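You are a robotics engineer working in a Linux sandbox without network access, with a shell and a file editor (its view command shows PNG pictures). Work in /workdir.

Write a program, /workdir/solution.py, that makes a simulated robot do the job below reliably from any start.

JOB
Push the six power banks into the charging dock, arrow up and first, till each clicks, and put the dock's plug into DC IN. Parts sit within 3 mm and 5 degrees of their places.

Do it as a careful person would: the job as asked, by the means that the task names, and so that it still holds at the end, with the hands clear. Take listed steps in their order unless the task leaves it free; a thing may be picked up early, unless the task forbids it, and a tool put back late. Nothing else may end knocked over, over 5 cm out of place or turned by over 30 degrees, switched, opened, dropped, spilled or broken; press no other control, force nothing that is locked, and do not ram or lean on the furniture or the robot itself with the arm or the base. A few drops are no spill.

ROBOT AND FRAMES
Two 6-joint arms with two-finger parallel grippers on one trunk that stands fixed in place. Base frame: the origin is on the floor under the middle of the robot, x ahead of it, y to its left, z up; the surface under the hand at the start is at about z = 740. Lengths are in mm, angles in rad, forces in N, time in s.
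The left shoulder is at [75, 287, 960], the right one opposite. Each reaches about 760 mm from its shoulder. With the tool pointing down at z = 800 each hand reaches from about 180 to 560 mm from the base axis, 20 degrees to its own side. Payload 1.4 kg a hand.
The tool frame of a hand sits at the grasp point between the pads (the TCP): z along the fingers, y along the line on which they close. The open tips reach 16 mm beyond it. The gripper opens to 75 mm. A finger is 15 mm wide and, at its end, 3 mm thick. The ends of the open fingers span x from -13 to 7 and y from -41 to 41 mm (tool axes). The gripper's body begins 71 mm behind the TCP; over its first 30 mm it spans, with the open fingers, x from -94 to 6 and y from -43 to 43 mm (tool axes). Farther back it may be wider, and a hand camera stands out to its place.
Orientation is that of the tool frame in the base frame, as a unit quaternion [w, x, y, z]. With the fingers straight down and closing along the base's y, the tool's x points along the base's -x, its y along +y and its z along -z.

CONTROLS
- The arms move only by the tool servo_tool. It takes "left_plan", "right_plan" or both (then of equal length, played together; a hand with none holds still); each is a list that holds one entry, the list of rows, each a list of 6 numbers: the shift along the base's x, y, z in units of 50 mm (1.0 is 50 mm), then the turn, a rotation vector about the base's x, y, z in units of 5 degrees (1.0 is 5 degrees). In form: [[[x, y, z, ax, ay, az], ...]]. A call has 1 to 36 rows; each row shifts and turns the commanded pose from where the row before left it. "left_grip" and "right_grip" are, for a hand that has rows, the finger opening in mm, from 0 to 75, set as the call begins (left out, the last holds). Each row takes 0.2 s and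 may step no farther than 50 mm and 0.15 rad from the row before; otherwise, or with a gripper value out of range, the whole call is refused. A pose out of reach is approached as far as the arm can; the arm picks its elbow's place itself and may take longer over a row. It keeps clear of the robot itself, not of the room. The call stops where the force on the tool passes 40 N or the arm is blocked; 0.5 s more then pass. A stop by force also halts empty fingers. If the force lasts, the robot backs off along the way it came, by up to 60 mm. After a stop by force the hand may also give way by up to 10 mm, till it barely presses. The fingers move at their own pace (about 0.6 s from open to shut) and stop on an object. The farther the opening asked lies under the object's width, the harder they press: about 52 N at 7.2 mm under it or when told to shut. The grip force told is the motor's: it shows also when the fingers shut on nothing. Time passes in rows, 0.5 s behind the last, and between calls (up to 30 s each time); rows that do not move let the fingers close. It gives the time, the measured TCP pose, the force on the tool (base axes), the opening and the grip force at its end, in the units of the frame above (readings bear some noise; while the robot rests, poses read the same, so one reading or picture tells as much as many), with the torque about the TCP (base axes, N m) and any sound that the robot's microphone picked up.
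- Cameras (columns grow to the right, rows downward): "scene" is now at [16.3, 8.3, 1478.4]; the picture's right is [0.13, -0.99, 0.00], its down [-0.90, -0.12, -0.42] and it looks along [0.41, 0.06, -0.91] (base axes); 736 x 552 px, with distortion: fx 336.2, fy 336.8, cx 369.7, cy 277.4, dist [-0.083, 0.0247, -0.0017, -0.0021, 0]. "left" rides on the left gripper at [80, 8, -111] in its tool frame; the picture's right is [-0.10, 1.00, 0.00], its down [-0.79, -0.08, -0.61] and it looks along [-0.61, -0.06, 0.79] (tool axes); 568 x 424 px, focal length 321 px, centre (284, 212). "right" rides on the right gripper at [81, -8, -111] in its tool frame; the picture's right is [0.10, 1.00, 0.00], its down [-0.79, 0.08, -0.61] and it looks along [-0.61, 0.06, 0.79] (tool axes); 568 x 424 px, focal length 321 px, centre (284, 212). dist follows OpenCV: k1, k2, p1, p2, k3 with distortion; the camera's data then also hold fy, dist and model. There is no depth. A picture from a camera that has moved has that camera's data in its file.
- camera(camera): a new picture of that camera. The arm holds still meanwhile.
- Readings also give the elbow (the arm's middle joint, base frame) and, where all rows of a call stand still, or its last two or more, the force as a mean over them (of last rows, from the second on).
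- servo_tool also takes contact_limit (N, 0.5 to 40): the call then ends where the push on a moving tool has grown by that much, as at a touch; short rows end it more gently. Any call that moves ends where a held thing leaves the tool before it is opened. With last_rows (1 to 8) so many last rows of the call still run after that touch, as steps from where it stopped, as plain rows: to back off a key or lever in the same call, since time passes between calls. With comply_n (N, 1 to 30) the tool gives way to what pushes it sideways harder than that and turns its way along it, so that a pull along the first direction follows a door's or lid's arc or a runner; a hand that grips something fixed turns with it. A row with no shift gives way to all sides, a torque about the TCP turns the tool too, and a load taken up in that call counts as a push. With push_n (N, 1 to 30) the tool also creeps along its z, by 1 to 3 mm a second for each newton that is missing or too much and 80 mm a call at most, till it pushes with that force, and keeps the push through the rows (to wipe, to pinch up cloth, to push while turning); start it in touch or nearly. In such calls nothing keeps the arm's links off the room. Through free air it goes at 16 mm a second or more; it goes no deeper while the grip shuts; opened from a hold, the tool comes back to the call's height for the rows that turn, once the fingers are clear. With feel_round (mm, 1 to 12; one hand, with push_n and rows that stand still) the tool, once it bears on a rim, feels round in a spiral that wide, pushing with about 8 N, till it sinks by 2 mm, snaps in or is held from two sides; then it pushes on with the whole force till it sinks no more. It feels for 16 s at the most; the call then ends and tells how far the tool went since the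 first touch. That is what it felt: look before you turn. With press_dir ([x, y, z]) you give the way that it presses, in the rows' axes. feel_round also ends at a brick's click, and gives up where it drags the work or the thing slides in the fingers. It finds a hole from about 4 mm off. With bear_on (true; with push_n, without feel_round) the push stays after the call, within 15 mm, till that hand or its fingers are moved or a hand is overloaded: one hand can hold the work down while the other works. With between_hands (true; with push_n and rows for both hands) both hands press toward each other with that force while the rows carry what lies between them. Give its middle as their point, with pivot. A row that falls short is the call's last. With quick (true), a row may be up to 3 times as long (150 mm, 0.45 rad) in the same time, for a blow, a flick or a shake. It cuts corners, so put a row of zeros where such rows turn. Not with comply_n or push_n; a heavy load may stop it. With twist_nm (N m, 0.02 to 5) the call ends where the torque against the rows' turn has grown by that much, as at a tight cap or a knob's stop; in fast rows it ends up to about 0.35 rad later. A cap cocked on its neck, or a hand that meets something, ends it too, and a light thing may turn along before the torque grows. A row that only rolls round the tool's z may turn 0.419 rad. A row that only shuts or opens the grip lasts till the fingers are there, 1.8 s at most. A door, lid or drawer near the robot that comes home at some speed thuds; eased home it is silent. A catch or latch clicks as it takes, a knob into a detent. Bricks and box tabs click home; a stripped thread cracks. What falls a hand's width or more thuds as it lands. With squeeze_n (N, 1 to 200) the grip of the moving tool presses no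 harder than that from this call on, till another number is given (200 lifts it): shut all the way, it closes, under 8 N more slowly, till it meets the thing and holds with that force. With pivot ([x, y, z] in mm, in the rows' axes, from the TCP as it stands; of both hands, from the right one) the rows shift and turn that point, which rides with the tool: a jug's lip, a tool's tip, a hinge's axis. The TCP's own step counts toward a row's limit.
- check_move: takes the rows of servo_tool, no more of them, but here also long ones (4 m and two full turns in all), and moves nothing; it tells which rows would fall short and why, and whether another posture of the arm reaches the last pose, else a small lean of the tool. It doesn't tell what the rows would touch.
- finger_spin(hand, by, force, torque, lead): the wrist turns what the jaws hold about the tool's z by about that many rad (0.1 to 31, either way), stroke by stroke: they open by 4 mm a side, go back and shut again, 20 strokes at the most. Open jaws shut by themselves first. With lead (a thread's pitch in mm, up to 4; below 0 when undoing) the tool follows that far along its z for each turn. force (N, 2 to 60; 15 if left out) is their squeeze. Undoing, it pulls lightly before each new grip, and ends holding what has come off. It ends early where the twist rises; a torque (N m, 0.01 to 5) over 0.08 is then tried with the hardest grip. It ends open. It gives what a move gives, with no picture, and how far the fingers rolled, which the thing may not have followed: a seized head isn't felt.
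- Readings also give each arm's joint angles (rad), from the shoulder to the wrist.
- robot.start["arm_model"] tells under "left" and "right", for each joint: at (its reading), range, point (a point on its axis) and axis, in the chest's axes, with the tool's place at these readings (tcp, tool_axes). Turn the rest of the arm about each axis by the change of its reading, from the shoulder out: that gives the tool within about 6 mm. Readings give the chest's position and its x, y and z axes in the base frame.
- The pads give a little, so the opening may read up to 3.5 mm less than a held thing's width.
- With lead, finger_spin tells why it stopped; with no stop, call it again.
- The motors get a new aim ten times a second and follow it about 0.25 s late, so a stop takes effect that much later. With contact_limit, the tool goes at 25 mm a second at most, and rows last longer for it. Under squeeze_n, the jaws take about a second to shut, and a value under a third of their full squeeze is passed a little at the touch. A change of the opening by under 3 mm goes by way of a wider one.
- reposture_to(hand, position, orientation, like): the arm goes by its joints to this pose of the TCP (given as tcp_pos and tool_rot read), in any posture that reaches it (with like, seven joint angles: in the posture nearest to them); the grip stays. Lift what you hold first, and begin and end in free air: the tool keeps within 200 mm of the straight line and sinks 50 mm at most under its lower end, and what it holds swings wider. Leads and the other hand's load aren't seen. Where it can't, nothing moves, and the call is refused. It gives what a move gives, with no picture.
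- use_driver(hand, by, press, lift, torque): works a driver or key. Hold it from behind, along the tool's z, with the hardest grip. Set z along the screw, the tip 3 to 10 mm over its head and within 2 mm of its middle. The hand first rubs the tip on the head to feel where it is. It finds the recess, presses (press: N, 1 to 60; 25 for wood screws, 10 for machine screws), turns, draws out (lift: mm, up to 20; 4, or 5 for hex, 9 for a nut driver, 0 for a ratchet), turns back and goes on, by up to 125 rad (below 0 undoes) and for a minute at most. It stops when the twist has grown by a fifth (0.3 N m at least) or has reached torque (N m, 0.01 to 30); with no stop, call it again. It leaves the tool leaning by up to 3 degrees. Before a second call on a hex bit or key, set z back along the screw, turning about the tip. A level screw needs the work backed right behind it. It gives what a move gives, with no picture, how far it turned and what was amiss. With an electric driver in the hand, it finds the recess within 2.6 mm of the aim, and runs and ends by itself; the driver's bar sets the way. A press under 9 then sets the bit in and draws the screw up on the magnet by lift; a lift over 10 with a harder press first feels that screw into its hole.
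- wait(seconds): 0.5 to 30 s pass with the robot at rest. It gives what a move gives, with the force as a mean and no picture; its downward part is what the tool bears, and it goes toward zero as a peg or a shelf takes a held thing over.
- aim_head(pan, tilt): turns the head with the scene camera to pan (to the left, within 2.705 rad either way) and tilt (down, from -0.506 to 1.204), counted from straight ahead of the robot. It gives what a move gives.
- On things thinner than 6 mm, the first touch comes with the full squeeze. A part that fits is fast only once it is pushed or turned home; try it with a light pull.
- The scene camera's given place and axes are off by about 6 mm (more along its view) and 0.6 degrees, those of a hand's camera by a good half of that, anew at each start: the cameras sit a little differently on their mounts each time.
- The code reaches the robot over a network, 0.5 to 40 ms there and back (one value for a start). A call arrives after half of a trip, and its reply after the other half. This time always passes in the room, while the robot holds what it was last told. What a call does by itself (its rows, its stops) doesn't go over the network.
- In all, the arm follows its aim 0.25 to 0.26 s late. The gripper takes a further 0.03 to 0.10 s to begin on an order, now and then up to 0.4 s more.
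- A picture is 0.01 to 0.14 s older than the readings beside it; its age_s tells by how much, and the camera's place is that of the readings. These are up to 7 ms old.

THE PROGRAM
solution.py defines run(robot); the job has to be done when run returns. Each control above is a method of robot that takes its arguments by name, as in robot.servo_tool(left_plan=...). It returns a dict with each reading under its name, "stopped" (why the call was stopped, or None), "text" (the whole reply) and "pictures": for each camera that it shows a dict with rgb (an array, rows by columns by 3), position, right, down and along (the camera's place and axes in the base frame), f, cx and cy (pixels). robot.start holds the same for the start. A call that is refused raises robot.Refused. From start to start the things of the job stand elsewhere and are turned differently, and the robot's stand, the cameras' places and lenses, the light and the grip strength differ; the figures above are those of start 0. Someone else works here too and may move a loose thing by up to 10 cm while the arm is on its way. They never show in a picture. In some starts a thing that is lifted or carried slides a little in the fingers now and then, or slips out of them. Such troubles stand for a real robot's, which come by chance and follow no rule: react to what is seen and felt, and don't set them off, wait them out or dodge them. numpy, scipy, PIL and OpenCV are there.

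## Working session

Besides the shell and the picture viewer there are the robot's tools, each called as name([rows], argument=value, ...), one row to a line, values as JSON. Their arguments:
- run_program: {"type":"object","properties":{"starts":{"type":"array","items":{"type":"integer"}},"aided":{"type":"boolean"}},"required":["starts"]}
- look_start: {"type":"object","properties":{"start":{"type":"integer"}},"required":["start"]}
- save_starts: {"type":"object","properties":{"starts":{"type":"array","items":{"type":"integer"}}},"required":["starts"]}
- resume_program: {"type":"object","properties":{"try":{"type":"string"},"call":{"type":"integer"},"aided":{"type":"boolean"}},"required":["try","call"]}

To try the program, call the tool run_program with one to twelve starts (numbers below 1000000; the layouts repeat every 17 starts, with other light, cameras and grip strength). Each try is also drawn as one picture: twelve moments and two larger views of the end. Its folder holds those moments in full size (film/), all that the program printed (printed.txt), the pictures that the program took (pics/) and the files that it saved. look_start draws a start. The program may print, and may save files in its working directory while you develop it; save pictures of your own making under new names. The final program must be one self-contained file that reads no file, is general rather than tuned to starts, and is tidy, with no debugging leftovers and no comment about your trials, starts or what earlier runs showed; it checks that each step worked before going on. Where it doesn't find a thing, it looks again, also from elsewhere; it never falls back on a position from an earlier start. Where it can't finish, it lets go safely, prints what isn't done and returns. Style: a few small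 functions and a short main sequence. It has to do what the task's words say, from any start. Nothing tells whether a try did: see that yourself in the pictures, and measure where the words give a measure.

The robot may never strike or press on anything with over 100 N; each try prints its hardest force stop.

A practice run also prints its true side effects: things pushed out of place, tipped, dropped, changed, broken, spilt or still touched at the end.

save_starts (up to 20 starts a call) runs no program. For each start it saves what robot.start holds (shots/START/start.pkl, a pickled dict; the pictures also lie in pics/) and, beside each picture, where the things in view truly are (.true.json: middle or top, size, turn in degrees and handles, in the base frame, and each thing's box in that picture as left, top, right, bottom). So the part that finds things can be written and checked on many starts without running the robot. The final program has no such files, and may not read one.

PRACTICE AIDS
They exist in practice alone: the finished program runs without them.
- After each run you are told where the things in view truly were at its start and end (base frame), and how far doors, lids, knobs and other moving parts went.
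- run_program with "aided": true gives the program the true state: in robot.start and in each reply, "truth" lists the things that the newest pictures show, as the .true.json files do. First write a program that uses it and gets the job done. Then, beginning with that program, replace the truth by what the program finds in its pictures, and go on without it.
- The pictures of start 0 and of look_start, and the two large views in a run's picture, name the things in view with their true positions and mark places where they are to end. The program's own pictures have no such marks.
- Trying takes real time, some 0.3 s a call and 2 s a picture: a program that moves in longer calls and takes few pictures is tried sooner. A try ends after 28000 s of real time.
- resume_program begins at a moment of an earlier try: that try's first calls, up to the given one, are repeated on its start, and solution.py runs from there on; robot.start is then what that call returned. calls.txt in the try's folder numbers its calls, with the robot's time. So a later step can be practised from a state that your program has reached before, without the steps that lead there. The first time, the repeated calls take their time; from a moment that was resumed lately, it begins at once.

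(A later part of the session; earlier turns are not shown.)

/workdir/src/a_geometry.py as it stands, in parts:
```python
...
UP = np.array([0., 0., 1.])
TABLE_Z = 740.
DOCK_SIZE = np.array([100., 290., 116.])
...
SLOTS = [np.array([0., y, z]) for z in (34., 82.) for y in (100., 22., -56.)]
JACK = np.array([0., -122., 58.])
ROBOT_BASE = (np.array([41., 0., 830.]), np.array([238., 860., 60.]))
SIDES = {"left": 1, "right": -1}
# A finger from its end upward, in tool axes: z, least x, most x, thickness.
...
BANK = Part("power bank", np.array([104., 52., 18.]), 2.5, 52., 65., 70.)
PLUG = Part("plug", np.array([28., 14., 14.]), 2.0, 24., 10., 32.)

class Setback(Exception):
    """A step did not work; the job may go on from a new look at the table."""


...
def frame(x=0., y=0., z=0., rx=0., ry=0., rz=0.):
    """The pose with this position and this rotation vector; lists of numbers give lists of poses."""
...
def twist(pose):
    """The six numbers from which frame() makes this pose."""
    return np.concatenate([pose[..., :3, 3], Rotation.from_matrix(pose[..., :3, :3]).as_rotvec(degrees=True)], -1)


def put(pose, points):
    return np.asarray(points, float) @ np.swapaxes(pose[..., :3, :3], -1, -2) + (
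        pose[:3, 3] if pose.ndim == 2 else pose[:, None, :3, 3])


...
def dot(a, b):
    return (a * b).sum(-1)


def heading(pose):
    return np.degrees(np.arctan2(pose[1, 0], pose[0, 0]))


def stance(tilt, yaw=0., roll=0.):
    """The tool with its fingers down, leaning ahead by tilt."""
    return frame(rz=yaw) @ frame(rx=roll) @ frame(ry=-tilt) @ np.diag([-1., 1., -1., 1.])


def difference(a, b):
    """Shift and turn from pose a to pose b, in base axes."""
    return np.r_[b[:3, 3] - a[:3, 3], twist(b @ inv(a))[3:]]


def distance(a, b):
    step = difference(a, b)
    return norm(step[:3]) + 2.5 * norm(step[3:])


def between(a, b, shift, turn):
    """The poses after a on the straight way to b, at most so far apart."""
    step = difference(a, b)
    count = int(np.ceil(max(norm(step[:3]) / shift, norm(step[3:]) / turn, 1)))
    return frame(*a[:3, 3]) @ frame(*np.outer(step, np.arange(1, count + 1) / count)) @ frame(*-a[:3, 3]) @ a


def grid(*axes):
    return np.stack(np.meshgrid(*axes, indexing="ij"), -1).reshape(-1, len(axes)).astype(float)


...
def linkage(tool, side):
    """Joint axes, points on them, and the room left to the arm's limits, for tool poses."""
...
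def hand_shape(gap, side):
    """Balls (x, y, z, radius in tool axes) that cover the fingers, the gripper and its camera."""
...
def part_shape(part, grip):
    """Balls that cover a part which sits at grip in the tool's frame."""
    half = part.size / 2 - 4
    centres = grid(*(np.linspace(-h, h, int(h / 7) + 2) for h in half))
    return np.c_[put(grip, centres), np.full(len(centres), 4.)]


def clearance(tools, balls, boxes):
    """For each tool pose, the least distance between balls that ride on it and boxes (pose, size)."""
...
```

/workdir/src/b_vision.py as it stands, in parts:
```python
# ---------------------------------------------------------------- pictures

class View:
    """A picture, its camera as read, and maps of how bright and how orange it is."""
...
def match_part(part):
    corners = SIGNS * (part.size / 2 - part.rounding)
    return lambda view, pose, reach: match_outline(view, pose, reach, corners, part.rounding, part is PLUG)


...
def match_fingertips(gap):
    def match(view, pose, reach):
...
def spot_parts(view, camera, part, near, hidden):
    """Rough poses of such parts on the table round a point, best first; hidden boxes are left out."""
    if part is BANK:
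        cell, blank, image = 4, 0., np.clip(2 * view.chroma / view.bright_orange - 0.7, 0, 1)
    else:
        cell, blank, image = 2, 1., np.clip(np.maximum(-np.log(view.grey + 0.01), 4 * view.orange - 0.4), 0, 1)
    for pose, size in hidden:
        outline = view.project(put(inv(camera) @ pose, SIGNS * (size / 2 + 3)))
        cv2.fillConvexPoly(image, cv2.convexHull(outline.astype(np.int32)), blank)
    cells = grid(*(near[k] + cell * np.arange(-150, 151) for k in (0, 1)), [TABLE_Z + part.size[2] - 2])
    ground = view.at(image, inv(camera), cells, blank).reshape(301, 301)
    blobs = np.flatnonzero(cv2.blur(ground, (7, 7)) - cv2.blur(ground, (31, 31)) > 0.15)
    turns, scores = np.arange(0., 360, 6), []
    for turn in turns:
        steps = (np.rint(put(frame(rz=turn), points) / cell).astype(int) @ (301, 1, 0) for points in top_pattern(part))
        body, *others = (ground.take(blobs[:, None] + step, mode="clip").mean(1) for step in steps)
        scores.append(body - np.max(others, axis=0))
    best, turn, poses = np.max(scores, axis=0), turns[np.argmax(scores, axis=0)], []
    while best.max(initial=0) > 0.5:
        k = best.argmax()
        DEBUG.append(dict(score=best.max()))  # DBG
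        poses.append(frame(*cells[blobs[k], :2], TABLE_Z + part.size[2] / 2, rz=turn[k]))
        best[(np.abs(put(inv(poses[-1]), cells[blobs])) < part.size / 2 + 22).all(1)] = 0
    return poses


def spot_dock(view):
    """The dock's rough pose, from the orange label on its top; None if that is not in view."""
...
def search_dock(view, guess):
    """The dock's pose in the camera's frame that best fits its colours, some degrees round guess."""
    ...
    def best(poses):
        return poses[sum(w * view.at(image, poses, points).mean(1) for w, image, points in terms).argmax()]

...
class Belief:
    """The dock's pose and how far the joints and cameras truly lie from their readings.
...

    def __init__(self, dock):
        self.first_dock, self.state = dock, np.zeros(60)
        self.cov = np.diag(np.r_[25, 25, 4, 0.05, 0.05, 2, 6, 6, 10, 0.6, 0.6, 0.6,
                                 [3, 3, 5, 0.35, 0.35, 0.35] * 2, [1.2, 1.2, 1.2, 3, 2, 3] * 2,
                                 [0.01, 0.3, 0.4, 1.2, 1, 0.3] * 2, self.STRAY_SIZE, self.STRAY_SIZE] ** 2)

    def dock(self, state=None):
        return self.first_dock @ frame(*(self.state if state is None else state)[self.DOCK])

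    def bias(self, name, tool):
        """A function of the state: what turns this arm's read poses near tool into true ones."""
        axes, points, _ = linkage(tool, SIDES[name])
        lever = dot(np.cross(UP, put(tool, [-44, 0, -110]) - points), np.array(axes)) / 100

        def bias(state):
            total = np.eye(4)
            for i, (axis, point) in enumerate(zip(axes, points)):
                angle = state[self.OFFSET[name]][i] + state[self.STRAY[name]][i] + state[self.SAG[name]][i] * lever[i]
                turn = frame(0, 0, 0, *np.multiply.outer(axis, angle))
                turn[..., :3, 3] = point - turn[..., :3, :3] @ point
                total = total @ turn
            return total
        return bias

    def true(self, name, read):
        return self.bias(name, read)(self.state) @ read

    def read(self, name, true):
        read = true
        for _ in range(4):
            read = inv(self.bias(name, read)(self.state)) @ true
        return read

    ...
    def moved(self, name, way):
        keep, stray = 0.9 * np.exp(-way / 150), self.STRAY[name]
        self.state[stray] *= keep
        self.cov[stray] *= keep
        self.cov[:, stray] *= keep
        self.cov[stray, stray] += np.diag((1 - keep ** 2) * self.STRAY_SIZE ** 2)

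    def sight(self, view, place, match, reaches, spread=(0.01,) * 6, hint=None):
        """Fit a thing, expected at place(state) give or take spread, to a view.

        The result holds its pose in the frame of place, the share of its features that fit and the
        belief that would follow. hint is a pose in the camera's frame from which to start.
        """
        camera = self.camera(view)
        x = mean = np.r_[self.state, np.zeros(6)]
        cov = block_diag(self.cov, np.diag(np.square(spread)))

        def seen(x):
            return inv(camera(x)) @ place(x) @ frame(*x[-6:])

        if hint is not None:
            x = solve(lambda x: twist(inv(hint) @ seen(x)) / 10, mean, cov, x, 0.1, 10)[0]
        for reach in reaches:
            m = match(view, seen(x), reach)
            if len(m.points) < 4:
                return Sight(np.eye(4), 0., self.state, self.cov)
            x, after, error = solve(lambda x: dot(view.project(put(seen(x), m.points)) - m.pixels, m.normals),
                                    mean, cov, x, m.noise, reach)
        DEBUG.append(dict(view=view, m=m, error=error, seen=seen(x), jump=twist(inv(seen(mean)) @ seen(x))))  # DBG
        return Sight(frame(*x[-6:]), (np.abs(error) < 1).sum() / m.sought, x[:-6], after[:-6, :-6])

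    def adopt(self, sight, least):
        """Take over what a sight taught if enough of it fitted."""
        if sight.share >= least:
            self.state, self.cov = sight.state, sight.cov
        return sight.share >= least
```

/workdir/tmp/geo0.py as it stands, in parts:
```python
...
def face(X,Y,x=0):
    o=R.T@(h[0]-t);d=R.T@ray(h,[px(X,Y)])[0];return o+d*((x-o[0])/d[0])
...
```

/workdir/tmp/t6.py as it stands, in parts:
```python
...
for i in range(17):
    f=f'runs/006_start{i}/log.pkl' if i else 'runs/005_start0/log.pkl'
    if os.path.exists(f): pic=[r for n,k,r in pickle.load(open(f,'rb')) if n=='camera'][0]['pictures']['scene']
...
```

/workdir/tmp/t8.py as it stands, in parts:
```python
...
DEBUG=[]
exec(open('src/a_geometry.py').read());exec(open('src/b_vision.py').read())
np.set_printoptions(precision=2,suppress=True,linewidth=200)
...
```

```bash
cd /workdir; python - <<'E'
p='src/b_vision.py';s=open(p).read()
a=s.index("        axes, points, _ = linkage(tool");b=s.index("    def true(self")
s=s[:a]+'''        axes, points, _ = linkage(tool, SIDES[name])
        weight = tool[..., :3, :] @ (-44, 0, -110, 1)
        levers = [dot(np.cross(UP, weight - point), axis) / 100 for axis, point in zip(axes, points)]

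        def bias(state):
            total, offsets = np.eye(4), state[self.OFFSET[name]] + state[self.STRAY[name]]
            for axis, point, lever, offset, sag in zip(axes, points, levers, offsets, state[self.SAG[name]]):
                turn = frame(0, 0, 0, *(axis * (offset + sag * lever)[..., None]).T)
                turn[..., :3, 3] = point - dot(turn[..., :3, :3], point[..., None, :])
                total = total @ turn
            return total
        return bias

'''+s[b:]
s=s.replace("for _ in range(4):\n            read =","for _ in range(3):\n            read =")
s=s.replace("        DEBUG.append(dict(view=view, m=m, error=error, seen=seen(x), jump=twist(inv(seen(mean)) @ seen(x))))  # DBG",
"        DEBUG.append(dict(view=view, m=m, error=error, seen=seen(x), jump=twist(inv(seen(mean)) @ seen(x)), kind=match.__qualname__))  # DBG")
s=s.replace("        DEBUG.append(dict(score=best.max()))  # DBG\n","")
open(p,'w').write(s)
p='src/a_geometry.py';s=open(p).read()
s=s.replace('''ROBOT_BASE = (np.array([41., 0., 830.]), np.array([238., 860., 60.]))
''','')
s=s.replace('''

class Setback''','''Thing = namedtuple("Thing", "part pose")
Socket = namedtuple("Socket", "name part place")
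SOCKETS = [Socket(f"slot {k + 1}", BANK, slot) for k, slot in enumerate(SLOTS)] + [Socket("DC IN", PLUG, JACK)]


class Setback''').replace("32.)\n\nThing","32.)\nThing")
open(p,'w').write(s)
E
cat > src/c_motion.py <<'E'
# ---------------------------------------------------------------- the table and the hands

ROBOT_BASE = (frame(41, 0, 830), np.array([238., 860., 60.]))


class Table:
    """Where the dock stands, what lies loose, and how deep parts sit in their sockets."""

    def __init__(self):
        self.belief, self.loose, self.depth = Belief(), [], {}

    def entering(self, socket, depth):
        """The pose of a part whose nose is that deep in the socket."""
        return self.belief.dock() @ frame(*socket.place) @ frame(depth - socket.part.nose)

    def dock_boxes(self):
        fitted = [(self.entering(s, self.depth[s.name]), s.part.size) for s in SOCKETS if s.name in self.depth]
        return [(self.belief.dock() @ frame(*DOCK_SIZE * [0.5, 0, 0.5]), DOCK_SIZE)] + fitted

    def boxes(self, without=None):
        """Everything that a hand must not meet, but for the table's top."""
        leaflet = (self.belief.dock() @ frame(260, 20, 133), np.array([200., 540., 266.]))
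        loose = [(thing.pose, thing.part.size) for thing in self.loose if thing is not without]
        return [ROBOT_BASE, leaflet] + self.dock_boxes() + loose


class Hand:
    """One arm with its gripper and camera. Poses are true ones unless they are called read."""

    def __init__(self, robot, name, table):
        self.robot, self.name, self.side = robot, name, SIDES[name]
        self.table, self.belief = table, table.belief
        self.load, self.taught = None, False
        self.note(robot.start)

    def note(self, reply):
        w, x, y, z = reply[f"{self.name}_tool_rot"]
        self.read = frame(*reply[f"{self.name}_tcp_pos"], *Rotation.from_quat([x, y, z, w]).as_rotvec(degrees=True))
        self.gap = reply[f"{self.name}_finger_gap"]

    def pose(self):
        return self.belief.true(self.name, self.read)

    def look(self):
        return View(self.name, self.robot.camera(camera=self.name)["pictures"][self.name], self.read)

    def servo(self, reads, gap=None, **options):
        """One call of servo_tool through these read poses."""
        rows = [(difference(a, b) / [50, 50, 50, 5, 5, 5]).tolist() for a, b in zip([self.read, *reads], reads)]
        if gap is not None:
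            options[f"{self.name}_grip"] = float(gap)
        before, reply = self.read, self.robot.servo_tool(**{f"{self.name}_plan": [rows]}, **options)
        self.note(reply)
        self.belief.moved(self.name, distance(before, self.read))
        if self.load and self.gap < self.load.part.size[1] - 5:
            name, self.load = self.load.part.name, None
            raise Setback(f"the {name} is not between the fingers")
        return reply

    def move(self, *goals, pace=20, **options):
        """Go straight from pose to pose; only a stop that was asked for is no setback."""
        reads, start = [], self.pose()
        for goal in goals:
            reads += list(self.belief.read(self.name, between(start, goal, pace, 6)))
            reads, start = reads + reads[-1:], goal
        for k in range(0, len(reads), 36):
            reply = self.servo(reads[k:k + 36], **options)
            if reply["stopped"]:
                if "contact_limit" in options:
                    break
                raise Setback(f"the {self.name} arm was stopped: {reply['stopped']}")
        return reply

    def grip(self, gap):
        self.servo([self.read] * 4, gap)

    def reach(self, tools):
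        return linkage(self.belief.read(self.name, tools), self.side)[2]

    def slack(self, tools, gap, boxes):
        """For each pose, the lesser of the room to the arm's limits and to the boxes."""
        slack = 2 * self.reach(tools)
        within = slack > 0
        slack[within] = np.minimum(slack[within], clearance(tools[within], hand_shape(gap, self.side), boxes))
        return slack

    def go(self, goal, margin=12., gap=None):
        """Go to a pose by the shortest way that keeps the hand and its load clear of everything."""
        start, balls = self.pose(), hand_shape(max(self.gap, gap or 0), self.side)
        if self.load:
            balls = np.vstack([balls, part_shape(*self.load)])
        boxes = self.table.boxes() + [(frame(400, 0, TABLE_Z - 50), np.array([2000., 2000., 100.]))]

        def slack(tools):
            return np.minimum(clearance(tools, balls, boxes), margin - 2 + self.reach(tools))

        self.move(*route(start, goal, slack, margin), pace=20 if self.load else 32, gap=gap)


def route(start, goal, slack, margin):
    """Poses that lead from start to goal with margin to spare; near the two ends less will do."""
    ends = np.array([start, goal])
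    at_ends = np.minimum(slack(ends), margin)

    def free(tools):
        away = norm(tools[:, None, :3, 3] - ends[:, :3, 3], axis=-1)
        return slack(tools) >= np.minimum((at_ends - 1.5 + 0.15 * away).min(1), margin)

    shifts = frame(*grid([-60, -25, 0, 25], [0], [0, 25, 60, 120]).T)
    stops = [shifts @ frame(*-end[:3, 3]) @ end for end in ends]
    stops = [frame(*end[:3, 3]) @ frame(rz=heading(end) + 180) @ shifts @ frame(rz=-heading(end) - 180)
             @ frame(*-end[:3, 3]) @ end for end in ends]
    spots = frame(*grid([240, 300, 360, 430], np.arange(-450, 451, 100), TABLE_Z + np.array([60, 100, 170, 250])).T)
    for turn in (start, between(start, goal, 1e9, norm(difference(start, goal)[3:]) / 1.9 + 1e-3)[0], goal):
        stops.append(spots @ frame(*-turn[:3, 3]) @ turn)
    stops = np.concatenate(stops)
    stops = np.concatenate([ends, stops[free(stops)]])
    turns = Rotation.from_matrix(stops[:, :3, :3]).as_quat()
    lengths = (norm(stops[:, None, :3, 3] - stops[:, :3, 3], axis=-1) + 25
               + 120 * np.arccos(np.minimum(np.abs(turns @ turns.T), 1)))
    queue, reached = [(0., 0., [0])], set()
    for _ in range(20000):
        if not queue:
            break
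        _, length, path = heapq.heappop(queue)
        if path[-1] in reached or (len(path) > 1 and not free(between(*stops[path[-2:]], 14, 5)).all()):
            continue
        if path[-1] == 1:
            return list(stops[path[1:]])
        reached.add(path[-1])
        for k in set(range(len(stops))) - reached:
            so_far = length + lengths[path[-1], k]
            heapq.heappush(queue, (so_far + 1.3 * lengths[k, 1] * (k != 1), so_far, path + [k]))
    raise Setback("there is no free way")


# ---------------------------------------------------------------- plans

Plan = namedtuple("Plan", "score hand thing grasp")
PAD = np.array([-2., 0., 10.])


def grasps(part):
    """Tool poses in the frame of a part that lies on the table, and how awkward each is."""
    alongs = np.arange(-36, 37, 6) if part is BANK else [-7, -4, 0]
    along, tilt, turn, roll = grid(alongs, np.arange(0, 43, 3.5), [0, 180], [0, -8, 8]).T
    height = 2.5 + 6 * np.cos(np.radians(tilt)) + 7.6 * np.sin(np.radians(tilt)) - part.size[2] / 2
    height += np.abs(np.sin(np.radians(roll))) * part.opening / 2
    tools = frame(along, 0, height) @ stance(tilt, turn, roll) @ frame(*-PAD)
    return tools, 0.1 * np.abs(tilt - 32) + 0.5 * np.abs(roll) + 0.03 * np.abs(along)


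def best_grasp(hand, thing, ends, end_gap):
    """The grasp with most room, where the thing lies and at the poses to which it has to be taken."""
    (tools, awkward), boxes = grasps(thing.part), hand.table.boxes(without=thing)
    room = np.full(len(tools), 10.)
    checks = [(end, end_gap) for end in ends] + [(frame(z=z) @ thing.pose, thing.part.opening) for z in (0, 30)]
    for pose, gap in checks:
        open_ = room > 2
        if open_.any():
            room[open_] = np.minimum(room[open_], hand.slack(pose @ tools[open_], gap, boxes))
    score = np.where(room > 2, room - awkward, -np.inf)
    return Plan(score.max(), hand, thing, tools[score.argmax()])


def plan_fitting(hands, thing, socket):
    """The best way to take a thing straight to its socket; its score is -inf if there is none."""
    least = 30 if thing.part is BANK else thing.part.depth + 1
    ends = [hands[0].table.entering(socket, depth) for depth in (least, -5)]
    return max((best_grasp(hand, thing, ends, thing.part.size[1] + 10) for hand in hands), key=lambda p: p.score)


E
cat > src/d_job.py <<'E'
# ---------------------------------------------------------------- looking

def park(hand):
    hand.go(frame(170, 520 * hand.side, 1020) @ stance(0, 40 * hand.side), margin=12 if hand.taught else 30, gap=75)


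def find(table, view, part, near):
    """The parts of this kind that a view shows on the table, best first."""
    camera = table.belief.camera(view)(table.belief.state)
    poses = spot_parts(view, camera, part, near, table.dock_boxes() + [ROBOT_BASE])
    return [pose for pose in poses if part is BANK or put(inv(table.belief.dock()), pose[:3, 3])[0] < 150]


def survey(robot, table, hands):
    """With the arms out of the way, find the dock and all loose parts in the head's picture."""
    for hand in hands:
        park(hand)
    belief, view = table.belief, View("scene", robot.camera(camera="scene")["pictures"]["scene"])
    if belief.first_dock is None:
        belief.first_dock = spot_dock(view)
        belief.adopt(belief.sight(view, belief.dock, match_label, (6, 3)), 0.4)
    table.loose = []
    for part, near in ((BANK, (400, 50)), (PLUG, put(belief.dock(), JACK))):
        for pose in find(table, view, part, near):
            sight = belief.sight(view, lambda state: pose, match_part(part), (3, 2), (10, 10, 0.5, 0.1, 0.1, 6))
            if sight.share > 0.3:
                table.loose.append(Thing(part, pose @ sight.pose))
                if part is PLUG:
                    break


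def see_dock(hand, view, hint=None):
    return hand.belief.adopt(hand.belief.sight(view, hand.belief.dock, match_face, (7, 4, 3), hint=hint), 0.25)


def teach(hand):
    """Learn how the arm truly stands from views of the dock's face."""
    belief = hand.belief
    x, y, z, tilt = grid([-150, -105], np.arange(-250, 251, 25), [170, 200], [12, 25]).T
    seen = 0
    for best_y, best_tilt in ((70, 12), (-70, 25), (0, 25), (140, 25)):
        tools = belief.dock() @ frame(x, y, z) @ stance(tilt, np.degrees(np.arctan2(-y, 60 - x)))
        cost = np.abs(y - best_y) + 8 * np.abs(tilt - best_tilt) + z - x
        cost[(hand.slack(tools, 75, hand.table.boxes()) < 12)] = np.inf
        hand.go(tools[cost.argmin()], margin=30)
        view = hand.look()
        guess = inv(belief.camera(view)(belief.state)) @ belief.dock()
        seen += see_dock(hand, view, search_dock(view, guess))
        if seen == 2:
            hand.taught = True
            return
    raise Setback(f"the {hand.name} hand's camera doesn't find the dock")


def see_lying(hand, thing):
    """The thing as the hand's camera finds it on the table now."""
    belief, view = hand.belief, hand.look()
    tool = belief.bias(hand.name, hand.read)
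    belief.adopt(belief.sight(view, lambda state: tool(state) @ hand.read, match_fingertips(hand.gap), (24, 4)), 1)
    for pose in find(hand.table, view, thing.part, thing.pose[:2, 3]):
        if distance(pose, thing.pose) < 90 and norm(pose[:3, 3] - thing.pose[:3, 3]) < 35:
            sight = belief.sight(view, lambda state: pose, match_part(thing.part), (10, 5, 3), (20, 20, 0.7, 0.2, 0.2, 10))
            say("lying", sight.share, twist(inv(thing.pose) @ pose @ sight.pose))  # DBG
            if belief.adopt(sight, 0.35):
                return Thing(thing.part, pose @ sight.pose)
    raise Setback(f"the {thing.part.name} is no longer where it was")


def see_held(hand, view):
    """Measure how the load sits between the fingers."""
    belief, (part, grip) = hand.belief, hand.load
    tool = belief.bias(hand.name, hand.read)
    sight = belief.sight(view, lambda state: tool(state) @ hand.read @ grip, match_part(part), (14, 7, 4, 3),
                         (4, 1.5, 2, 2, 4, 2))
    say("held", sight.share, twist(sight.pose))  # DBG
    if belief.adopt(sight, 0.35):
        hand.load = Thing(part, grip @ sight.pose)
        return True
    return False


# ---------------------------------------------------------------- steps

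def pick(plan):
    _, hand, thing, grasp = plan
    table = hand.table
    for height in (70, 28):
        above = frame(z=height) @ thing.pose @ grasp
        if height == 28 or hand.slack(above[None], 75, table.boxes())[0] > 4:
            hand.go(above, gap=thing.part.opening)
            found = see_lying(hand, thing)
            table.loose = [found if other is thing else other for other in table.loose]
            thing = found
    hand.move(frame(z=22) @ thing.pose @ grasp)
    hand.move(thing.pose @ grasp, pace=5, contact_limit=14)
    say("down", twist(inv(thing.pose @ grasp) @ hand.pose()))  # DBG
    hand.grip(0)
    table.loose = [other for other in table.loose if other is not thing]
    hand.load = Thing(thing.part, inv(grasp))
    say("gap", hand.gap)  # DBG
    hand.move(frame(z=28) @ hand.pose(), pace=8)


def align(hand, socket):
    """Bring the load's nose close before the socket."""
    table = hand.table
    hand.go(table.entering(socket, -12) @ inv(hand.load.pose))
    for attempt in range(6):
        view = hand.look()
        seen = see_dock(hand, view), see_held(hand, view)
        off = twist(inv(table.entering(socket, 0)) @ hand.pose() @ hand.load.pose @ frame(socket.part.nose) @ frame(-socket.part.nose))
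        nose = twist(inv(table.entering(socket, socket.part.nose)) @ hand.pose() @ hand.load.pose @ frame(socket.part.nose))
        say("align", seen, nose)  # DBG
        if all(seen) and nose[0] > -6 and np.abs(nose[1:3]).max() < 0.6 and np.abs(nose[3:]).max() < 1.2:
            return
        hand.move(table.entering(socket, -3.5) @ inv(hand.load.pose), pace=5)


E
cat > src/dev_tail.py <<'E'


# ---- dev wrapper
import pickle, traceback, time
np.set_printoptions(precision=2, suppress=True, linewidth=200)
DEBUG, LOG, NOTES = [], [], []


def say(*a):
    NOTES.append(f"[{len(LOG) - 1}] " + " ".join(f"{x:.2f}" if isinstance(x, float) else str(x) for x in a))


class Logged:
    def __init__(self, robot):
        self.robot, self.start, self.Refused = robot, robot.start, robot.Refused
        LOG.append(("start", {}, robot.start))

    def __getattr__(self, name):
        def call(**k):
            r = getattr(self.robot, name)(**k)
            for d in DEBUG:
                d.setdefault("call", len(LOG) - 1)
            LOG.append((name, k, {a: b for a, b in r.items() if a != "pictures" or name == "camera"}))
            if r.get("stopped"):
                say("STOP", r["stopped"][:110])
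            if "sound" in r.get("text", "").lower() or "click" in r.get("text", "").lower():
                say("SOUND", [l for l in r["text"].split("\n") if "sound" in l.lower() or "click" in l.lower()])
            return r
        return call


_run = globals().get("dev_run") or run


def run(robot):
    try:
        _run(Logged(robot))
    except Exception:
        say(traceback.format_exc())
        print(traceback.format_exc()[-600:])
    finally:
        for d in DEBUG:
            d.setdefault("call", len(LOG) - 1)
        light = [dict(call=d["call"], kind=d["kind"], seen=d["seen"], jump=d["jump"], error=d["error"],
                      pixels=d["m"].pixels, points=d["m"].points, sought=d["m"].sought) for d in DEBUG]
        for _, _, r in LOG[1:]:
            for p in r.get("pictures", {}).values():
                p.pop("rgb", None)
        pickle.dump((LOG, light, KEEP), open("log.pkl", "wb"))
        open("notes.txt", "w").write("\n".join(NOTES) + "\n")


KEEP = {}
E
cat > build.py <<'E'
import sys,glob
src="".join(open(f).read() for f in sorted(glob.glob('/workdir/src/[a-e]_*.py')))
if sys.argv[1:]==['final']:
    out="".join(l for l in src.splitlines(True) if '# DBG' not in l).rstrip()+"\n"
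else:
    out=src+"".join(open(f).read() for f in sys.argv[1:])+open('/workdir/src/dev_tail.py').read()
open('/workdir/solution.py','w').write(out)
E
python - <<'E'
p='/workdir/src/b_vision.py';s=open(p).read()
s=s.replace('''    def __init__(self, dock):
        self.first_dock, self.state = dock, np.zeros(60)''','''    def __init__(self):
        self.first_dock, self.state = None, np.zeros(60)''')
open(p,'w').write(s)
p='/workdir/src/c_motion.py';s=open(p).read()
s=s.replace("    stops = [shifts @ frame(*-end[:3, 3]) @ end for end in ends]\n","")
s=s.replace('''        leaflet = (self''','''        if self.belief.first_dock is None:
            return [ROBOT_BASE, (frame(560, 0, TABLE_Z), np.array([440., 1100., 2 * DOCK_SIZE[2]]))]
        leaflet = (self''')
open(p,'w').write(s)
E
cat > tmp/dev1.py <<'E'
def dev_run(robot):
    table = Table(); hands = [Hand(robot, n, table) for n in SIDES]
    KEEP['b']=table.belief.__dict__
    survey(robot, table, hands)
    say([twist(t.pose)[[0,1,5]].round() for t in table.loose])
    socket = SOCKETS[0]
    teach(hands[0])
    say(table.belief.state.reshape(10,6))
    survey(robot, table, hands)
    plan = max((plan_fitting(hands[:1], t, socket) for t in table.loose if t.part is BANK), key=lambda p: p.score)
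    say(plan.score, twist(plan.thing.pose), twist(plan.grasp@inv(stance(0))))
    pick(plan); hand = plan.hand
    align(hand, socket)
    say(table.belief.state.reshape(10,6))
    r = hand.move(table.entering(socket, 32) @ inv(hand.load.pose), pace=3, contact_limit=12)
    say('in', twist(inv(table.entering(socket, 0)) @ hand.pose() @ hand.load.pose), r['left_ft_force'])
    view = hand.look(); see_dock(hand, view); see_held(hand, view)
    say('in', twist(inv(table.entering(socket, 0)) @ hand.pose() @ hand.load.pose))
E
python build.py tmp/dev1.py; python -c "import solution"; python - <<'E'
import pickle,numpy as np
for i in range(17):
    s=pickle.load(open(f'/workdir/shots/{i}/start.pkl','rb'));print(i,s['left_tcp_pos'],s['right_tcp_pos'],np.round(s['left_tool_rot'],1),np.round(s['right_tool_rot'],1))
E
```

```text
0 [258.3, 87.6, 1018.1] [295.3, -156.8, 1018.0] [-0.  0.  1. -0.] [0. 0. 1. 0.]
1 [296.7, 362.2, 1018.0] [399.4, -298.8, 884.4] [ 0.  0.  1. -0.] [ 0. -0.  1.  0.]
2 [219.4, 315.2, 805.7] [321.9, -226.6, 1018.6] [-0.   0.2  1.  -0. ] [-0. -0.  1.  0.]
3 [268.9, 51.1, 1018.0] [314.2, -237.5, 1018.3] [0. 0. 1. 0.] [-0. -0.  1.  0.]
4 [309.4, 298.3, 1017.1] [288.1, -270.0, 1018.0] [ 0.  0.  1. -0.] [ 0. -0.  1.  0.]
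5 [307.6, 300.3, 1018.6] [290.6, -267.6, 1017.9] [0. 0. 1. 0.] [ 0. -0.  1.  0.]
6 [293.5, 161.0, 1018.2] [269.3, -47.4, 1018.0] [0. 0. 1. 0.] [ 0. -0.  1.  0.]
7 [277.4, 435.8, 1016.2] [240.6, -485.2, 1016.9] [ 0. -0.  1.  0.] [ 0.  0.  1. -0.]
8 [254.4, 98.4, 1018.2] [254.3, -100.9, 1017.9] [-0.  0.  1. -0.] [0. 0. 1. 0.]
9 [267.0, 62.0, 1018.1] [277.1, -185.5, 1018.1] [0. 0. 1. 0.] [-0. -0.  1.  0.]
10 [305.1, 137.6, 1018.2] [265.3, -453.3, 1016.6] [0. 0. 1. 0.] [ 0.  0.  1. -0.]
11 [286.9, 423.2, 1016.9] [279.1, -184.1, 1018.2] [ 0. -0.  1.  0.] [ 0. -0.  1. -0.]
12 [268.6, 448.7, 1017.1] [283.5, -176.2, 1018.3] [ 0. -0.  1.  0.] [ 0. -0.  1.  0.]
13 [261.0, 463.9, 1016.6] [260.5, -459.0, 1017.0] [ 0. -0.  1.  0.] [ 0.  0.  1. -0.]
14 [268.0, 449.0, 1017.2] [256.1, -95.7, 1018.2] [-0. -0.  1.  0.] [ 0. -0.  1.  0.]
15 [266.5, 452.7, 1015.9] [292.6, -160.7, 1018.3] [ 0. -0.  1.  0.] [ 0. -0.  1.  0.]
16 [259.6, 458.6, 1016.8] [257.1, -92.2, 1018.7] [-0. -0.  1.  0.] [ 0. -0.  1.  0.]
```

run_program(starts=[6])

```text
start 6: the program ran to its end; ended at 47 s after 26 calls; force stops 0; side effects: rental bank is still touched; picture: runs/008_start6/film.png
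truly, at the start (base frame, mm): rental power bank middle [569.0, 288.0, 749.0], turned -101.0 degrees; rental power bank middle [534.0, 412.0, 749.0], turned -107.0 degrees; rental power bank middle [330.0, 241.0, 749.0], turned -55.0 degrees; rental power bank middle [382.0, 375.0, 749.0], turned -90.0 degrees; rental power bank middle [375.0, 95.0, 749.0], turned -24.0 degrees; rental power bank middle [392.0, -78.0, 749.0], turned -157.0 degrees; dock plug middle [466.0, -215.0, 747.0], turned -92.0 degrees
truly, at the end (base frame, mm): rental power bank middle [569.0, 288.0, 749.0], turned -101.0 degrees; rental power bank middle [534.0, 412.0, 749.0], turned -107.0 degrees; rental power bank middle [330.0, 241.0, 749.0], turned -55.0 degrees; rental power bank middle [482.0, 149.0, 775.0], turned -90.0 degrees; rental power bank middle [375.0, 95.0, 749.0], turned -24.0 degrees; rental power bank middle [392.0, -78.0, 749.0], turned -157.0 degrees; dock plug middle [466.0, -215.0, 747.0], turned -92.0 degrees; dock leaflet middle [753.0, 223.0, 873.0], turned -90.0 degrees
```

```bash
cd /workdir; cat runs/008_start6/notes.txt; cat > tmp/ov.py <<'E'
# overlay: python tmp/ov.py run ncols scale call [call...]
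import sys,pickle,glob,cv2,numpy as np
run=glob.glob(f'/workdir/runs/{int(sys.argv[1]):03d}_*' if sys.argv[1].isdigit() else f'/workdir/runs/{sys.argv[1]}')[0];nc=int(sys.argv[2]);sc=float(sys.argv[3])
LOG,D,K=pickle.load(open(run+'/log.pkl','rb'));ims=[]
files=sorted(f for f in glob.glob(run+'/pics/*.png') if '/000_' not in f)
cams=[i for i,l in enumerate(LOG) if l[0]=='camera'];files=files[-len(cams):]
for c in (map(int,sys.argv[4:]) if sys.argv[4:] else cams):
    f=files[cams.index(c)];im=(255*(cv2.imread(f)/255.)**.65).astype(np.uint8);k=568*sc/im.shape[1]
    im=cv2.resize(im,(int(568*sc),int(424*sc)),interpolation=cv2.INTER_CUBIC)
    for d in D:
        if d['call']==c:
            for p,e in zip(d['pixels'],d['error']): cv2.circle(im,tuple(((p+.5)*k).astype(int)),1+(sc>1.4),(0,255,0) if abs(e)<1 else (0,0,255),-1)
    if 'scene' not in f: im=np.ascontiguousarray(im[::-1,::-1])
    cv2.putText(im,str(c),(5,20),0,.6,(0,255,0),2);ims.append(im)
while len(ims)%nc: ims.append(ims[0]*0)
cv2.imwrite('/workdir/tmp/a.png',np.vstack([np.hstack(ims[i:i+nc]) for i in range(0,len(ims),nc)]))
E
python tmp/ov.py 8 3 1
```

```text
[3] [array([332., 239.,  35.]), array([393., -83., -67.]), array([376.,  90.,  66.]), array([385., 372.,   1.]), array([540., 408., -16.]), array([573., 284.,  -9.]), array([ 460., -219.,   -5.])]
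[7] [[ 1.99  1.73 -0.05 -0.    0.    0.01]
 [-0.79  0.43  1.22  0.16 -0.05  0.02]
 [-0.69  0.09  0.04  0.06 -0.03 -0.03]
 [ 0.    0.    0.    0.    0.    0.  ]
 [-0.03  0.16 -0.06  0.06  0.4  -1.47]
 [ 0.    0.    0.    0.    0.    0.  ]
 [ 0.    0.12 -0.02  0.03  0.1   0.  ]
 [ 0.    0.    0.    0.    0.    0.  ]
 [-0.01  0.01  0.01 -0.03 -0.02  0.05]
 [ 0.    0.    0.    0.    0.    0.  ]]
[10] 9.23 [385.08 376.11 748.98  -0.     0.    -0.25] [-30.93   0.    10.07   0.   -31.5    0.  ]
[12] lying 0.91 [-1.13 -1.42  0.01  0.04 -0.   -0.08]
[14] lying 0.88 [ 3.95 -0.58 -0.11  0.01  0.02 -0.2 ]
[16] down [-0.65  0.65  0.93 -0.28 -0.09 -0.01]
[17] gap 51.50
[20] held 0.76 [-2.73 -0.05 -0.49  0.03  0.32 -0.42]
[20] align (np.True_, True) [-19.07   4.44   0.33   0.49   0.65  -0.4 ]
[22] held 0.71 [-0.65 -0.16 -0.03 -0.   -0.14  0.06]
[22] align (np.True_, True) [-2.55 -0.7   0.39 -0.21 -0.28 -0.03]
[24] held 0.80 [ 0.08 -0.22  0.19  0.06 -0.03 -0.05]
[24] align (np.True_, True) [-3.05  0.2  -0.3  -0.06 -0.18 -0.04]
[24] [[-0.95  0.86 -0.49 -0.01  0.    0.3 ]
 [-0.72  1.58 -0.17  0.04 -0.02 -0.16]
 [-0.73 -3.86  1.88  0.11  0.   -0.12]
 [ 0.    0.    0.    0.    0.    0.  ]
 [-0.4  -1.02  0.02  0.66  0.45 -2.05]
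 [ 0.    0.    0.    0.    0.    0.  ]
 [ 0.    0.29 -0.11  0.32 -0.2   0.  ]
 [ 0.    0.    0.    0.    0.    0.  ]
 [ 0.01 -0.01  0.07  0.01 -0.12  0.05]
 [ 0.    0.    0.    0.    0.    0.  ]]
[25] in [30.15 -0.38  0.4   0.19  0.24  0.05] [-2.5, 1.2, -0.6]
[26] held 0.72 [-0.22  0.3  -0.69 -0.11  1.1   0.1 ]
[26] in [29.85 -0.69 -0.24 -0.01  1.35  0.13]
```

View /workdir/tmp/a.png

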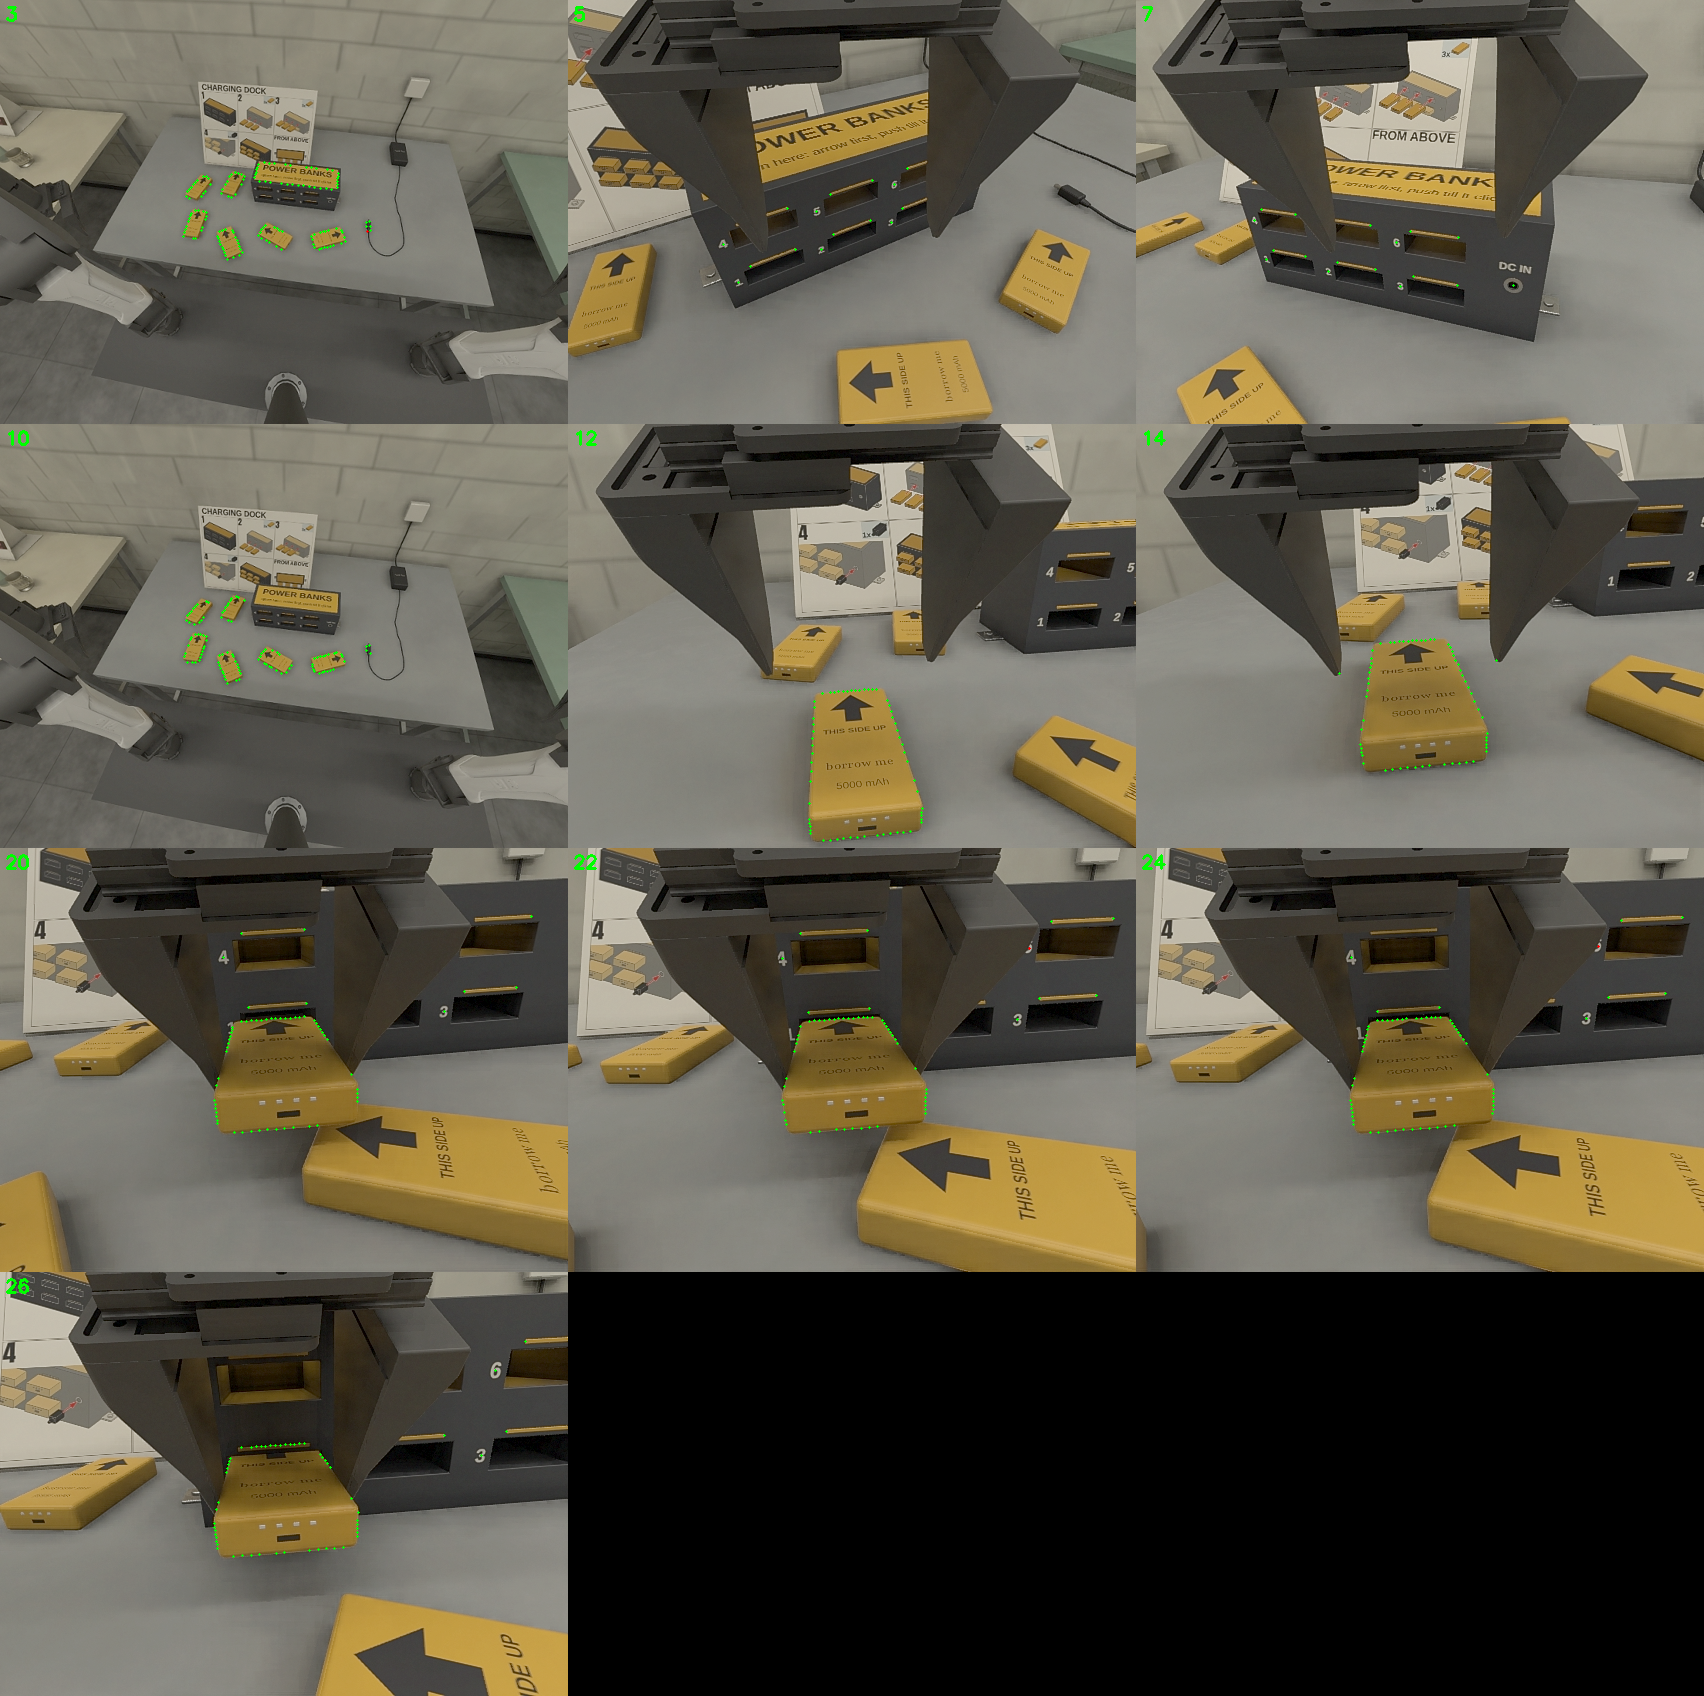

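```bash
cd /workdir
cat > tmp/dev1.py <<'E'
def dev_run(robot):
    table = Table(); hands = [Hand(robot, n, table) for n in SIDES]
    survey(robot, table, hands)
    socket = SOCKETS[0]
    teach(hands[0])
    plan = max((plan_fitting(hands[:1], t, socket) for t in table.loose if t.part is BANK), key=lambda p: p.score)
    pick(plan); hand = plan.hand
    align(hand, socket)
    r = hand.move(table.entering(socket, 34) @ inv(hand.load.pose), pace=3, contact_limit=12)
    d = twist(inv(table.entering(socket, 0)) @ hand.pose() @ hand.load.pose)[0]
    hand.load=None; hand.grip(63); table.depth[socket.name]=d
    hand.move(frame(z=30)@hand.pose())
    def tool(depth): return table.entering(socket, depth) @ frame(-52) @ stance(36) @ frame(10.7,0,-10)
    hand.go(tool(d-8), gap=0)
    view = hand.look(); see_dock(hand, view)
    for goal in (52,56,59,61,63,65,67,69,71):
        r = hand.move(tool(goal), pace=3, contact_limit=25)
        say(goal, twist(inv(table.entering(socket,0)) @ hand.pose()@inv(tool(0))@table.entering(socket,0)), r['left_ft_force'], r['text'] if goal==67 else '', list(r) if goal==67 else '')
        if goal in(59,71): view = hand.look(); see_dock(hand, view)
    hand.move(tool(45)); view = hand.look(); see_dock(hand, view)
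    table.depth[socket.name]=65
    survey(robot, table, hands)
    hand=hands[1];teach(hand);socket=SOCKETS[6]
    plan = plan_fitting([hand],[t for t in table.loose if t.part is PLUG][0],socket)
    say(plan.score, twist(plan.thing.pose), twist(plan.grasp@inv(stance(0))))
    pick(plan)
    align(hand, socket)
    for goal in (2,5,8,10,12,14):
        r = hand.move(table.entering(socket, goal) @ inv(hand.load.pose), pace=2, contact_limit=15)
        say(goal, twist(inv(table.entering(socket, 0)) @ hand.pose() @ hand.load.pose), r['right_ft_force'])
        if r['stopped']: break
    view = hand.look(); see_dock(hand, view); see_held(hand,view)
    hand.load=None; hand.grip(30); hand.move(frame(-10,0,30)@hand.pose()); hand.look()
E
sed -i 's/table.entering(socket, -12) @ inv/table.entering(socket, -15) @ inv/' src/d_job.py; python build.py tmp/dev1.py
```

```text
(no output)
```

run_program(starts=[6])

```text
start 6: the program ran to its end; ended at 66 s after 45 calls; force stops 2, the hardest at 53 N; side effects: rental bank is still touched; picture: runs/009_start6/film.png
truly, at the start (base frame, mm): rental power bank middle [569.0, 288.0, 749.0], turned -101.0 degrees; rental power bank middle [534.0, 412.0, 749.0], turned -107.0 degrees; rental power bank middle [330.0, 241.0, 749.0], turned -55.0 degrees; rental power bank middle [382.0, 375.0, 749.0], turned -90.0 degrees; rental power bank middle [375.0, 95.0, 749.0], turned -24.0 degrees; rental power bank middle [392.0, -78.0, 749.0], turned -157.0 degrees; dock plug middle [466.0, -215.0, 747.0], turned -92.0 degrees
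truly, at the end (base frame, mm): rental power bank middle [569.0, 288.0, 749.0], turned -101.0 degrees; rental power bank middle [330.0, 241.0, 749.0], turned -55.0 degrees; rental power bank middle [382.0, 375.0, 749.0], turned -90.0 degrees; rental power bank middle [375.0, 95.0, 749.0], turned -24.0 degrees; rental power bank middle [486.0, 149.0, 772.0], turned -89.0 degrees; dock plug middle [466.0, -215.0, 747.0], turned -92.0 degrees; dock leaflet middle [753.0, 223.0, 873.0], turned -90.0 degrees
Traceback (most recent call last):
  File "solution.py", line 863, in run
    _run(Logged(robot))
    ~~~~^^^^^^^^^^^^^^^
  File "solution.py", line 813, in dev_run
    hand.move(tool(45)); view = hand.look(); see_dock(hand, view)
    ~~~~~~~~~^^^^^^^^^^
  File "solution.py", line 575, in move
    raise Setback(f"the {self.name} arm was stopped: {reply['stopped']}")
<run_path>.Setback: the left arm was stopped: stopped in row 3 (left hand): the force on the tool passed its limit at 53 N (the readings are from after the stop); the commanded pose is now the measured one
```

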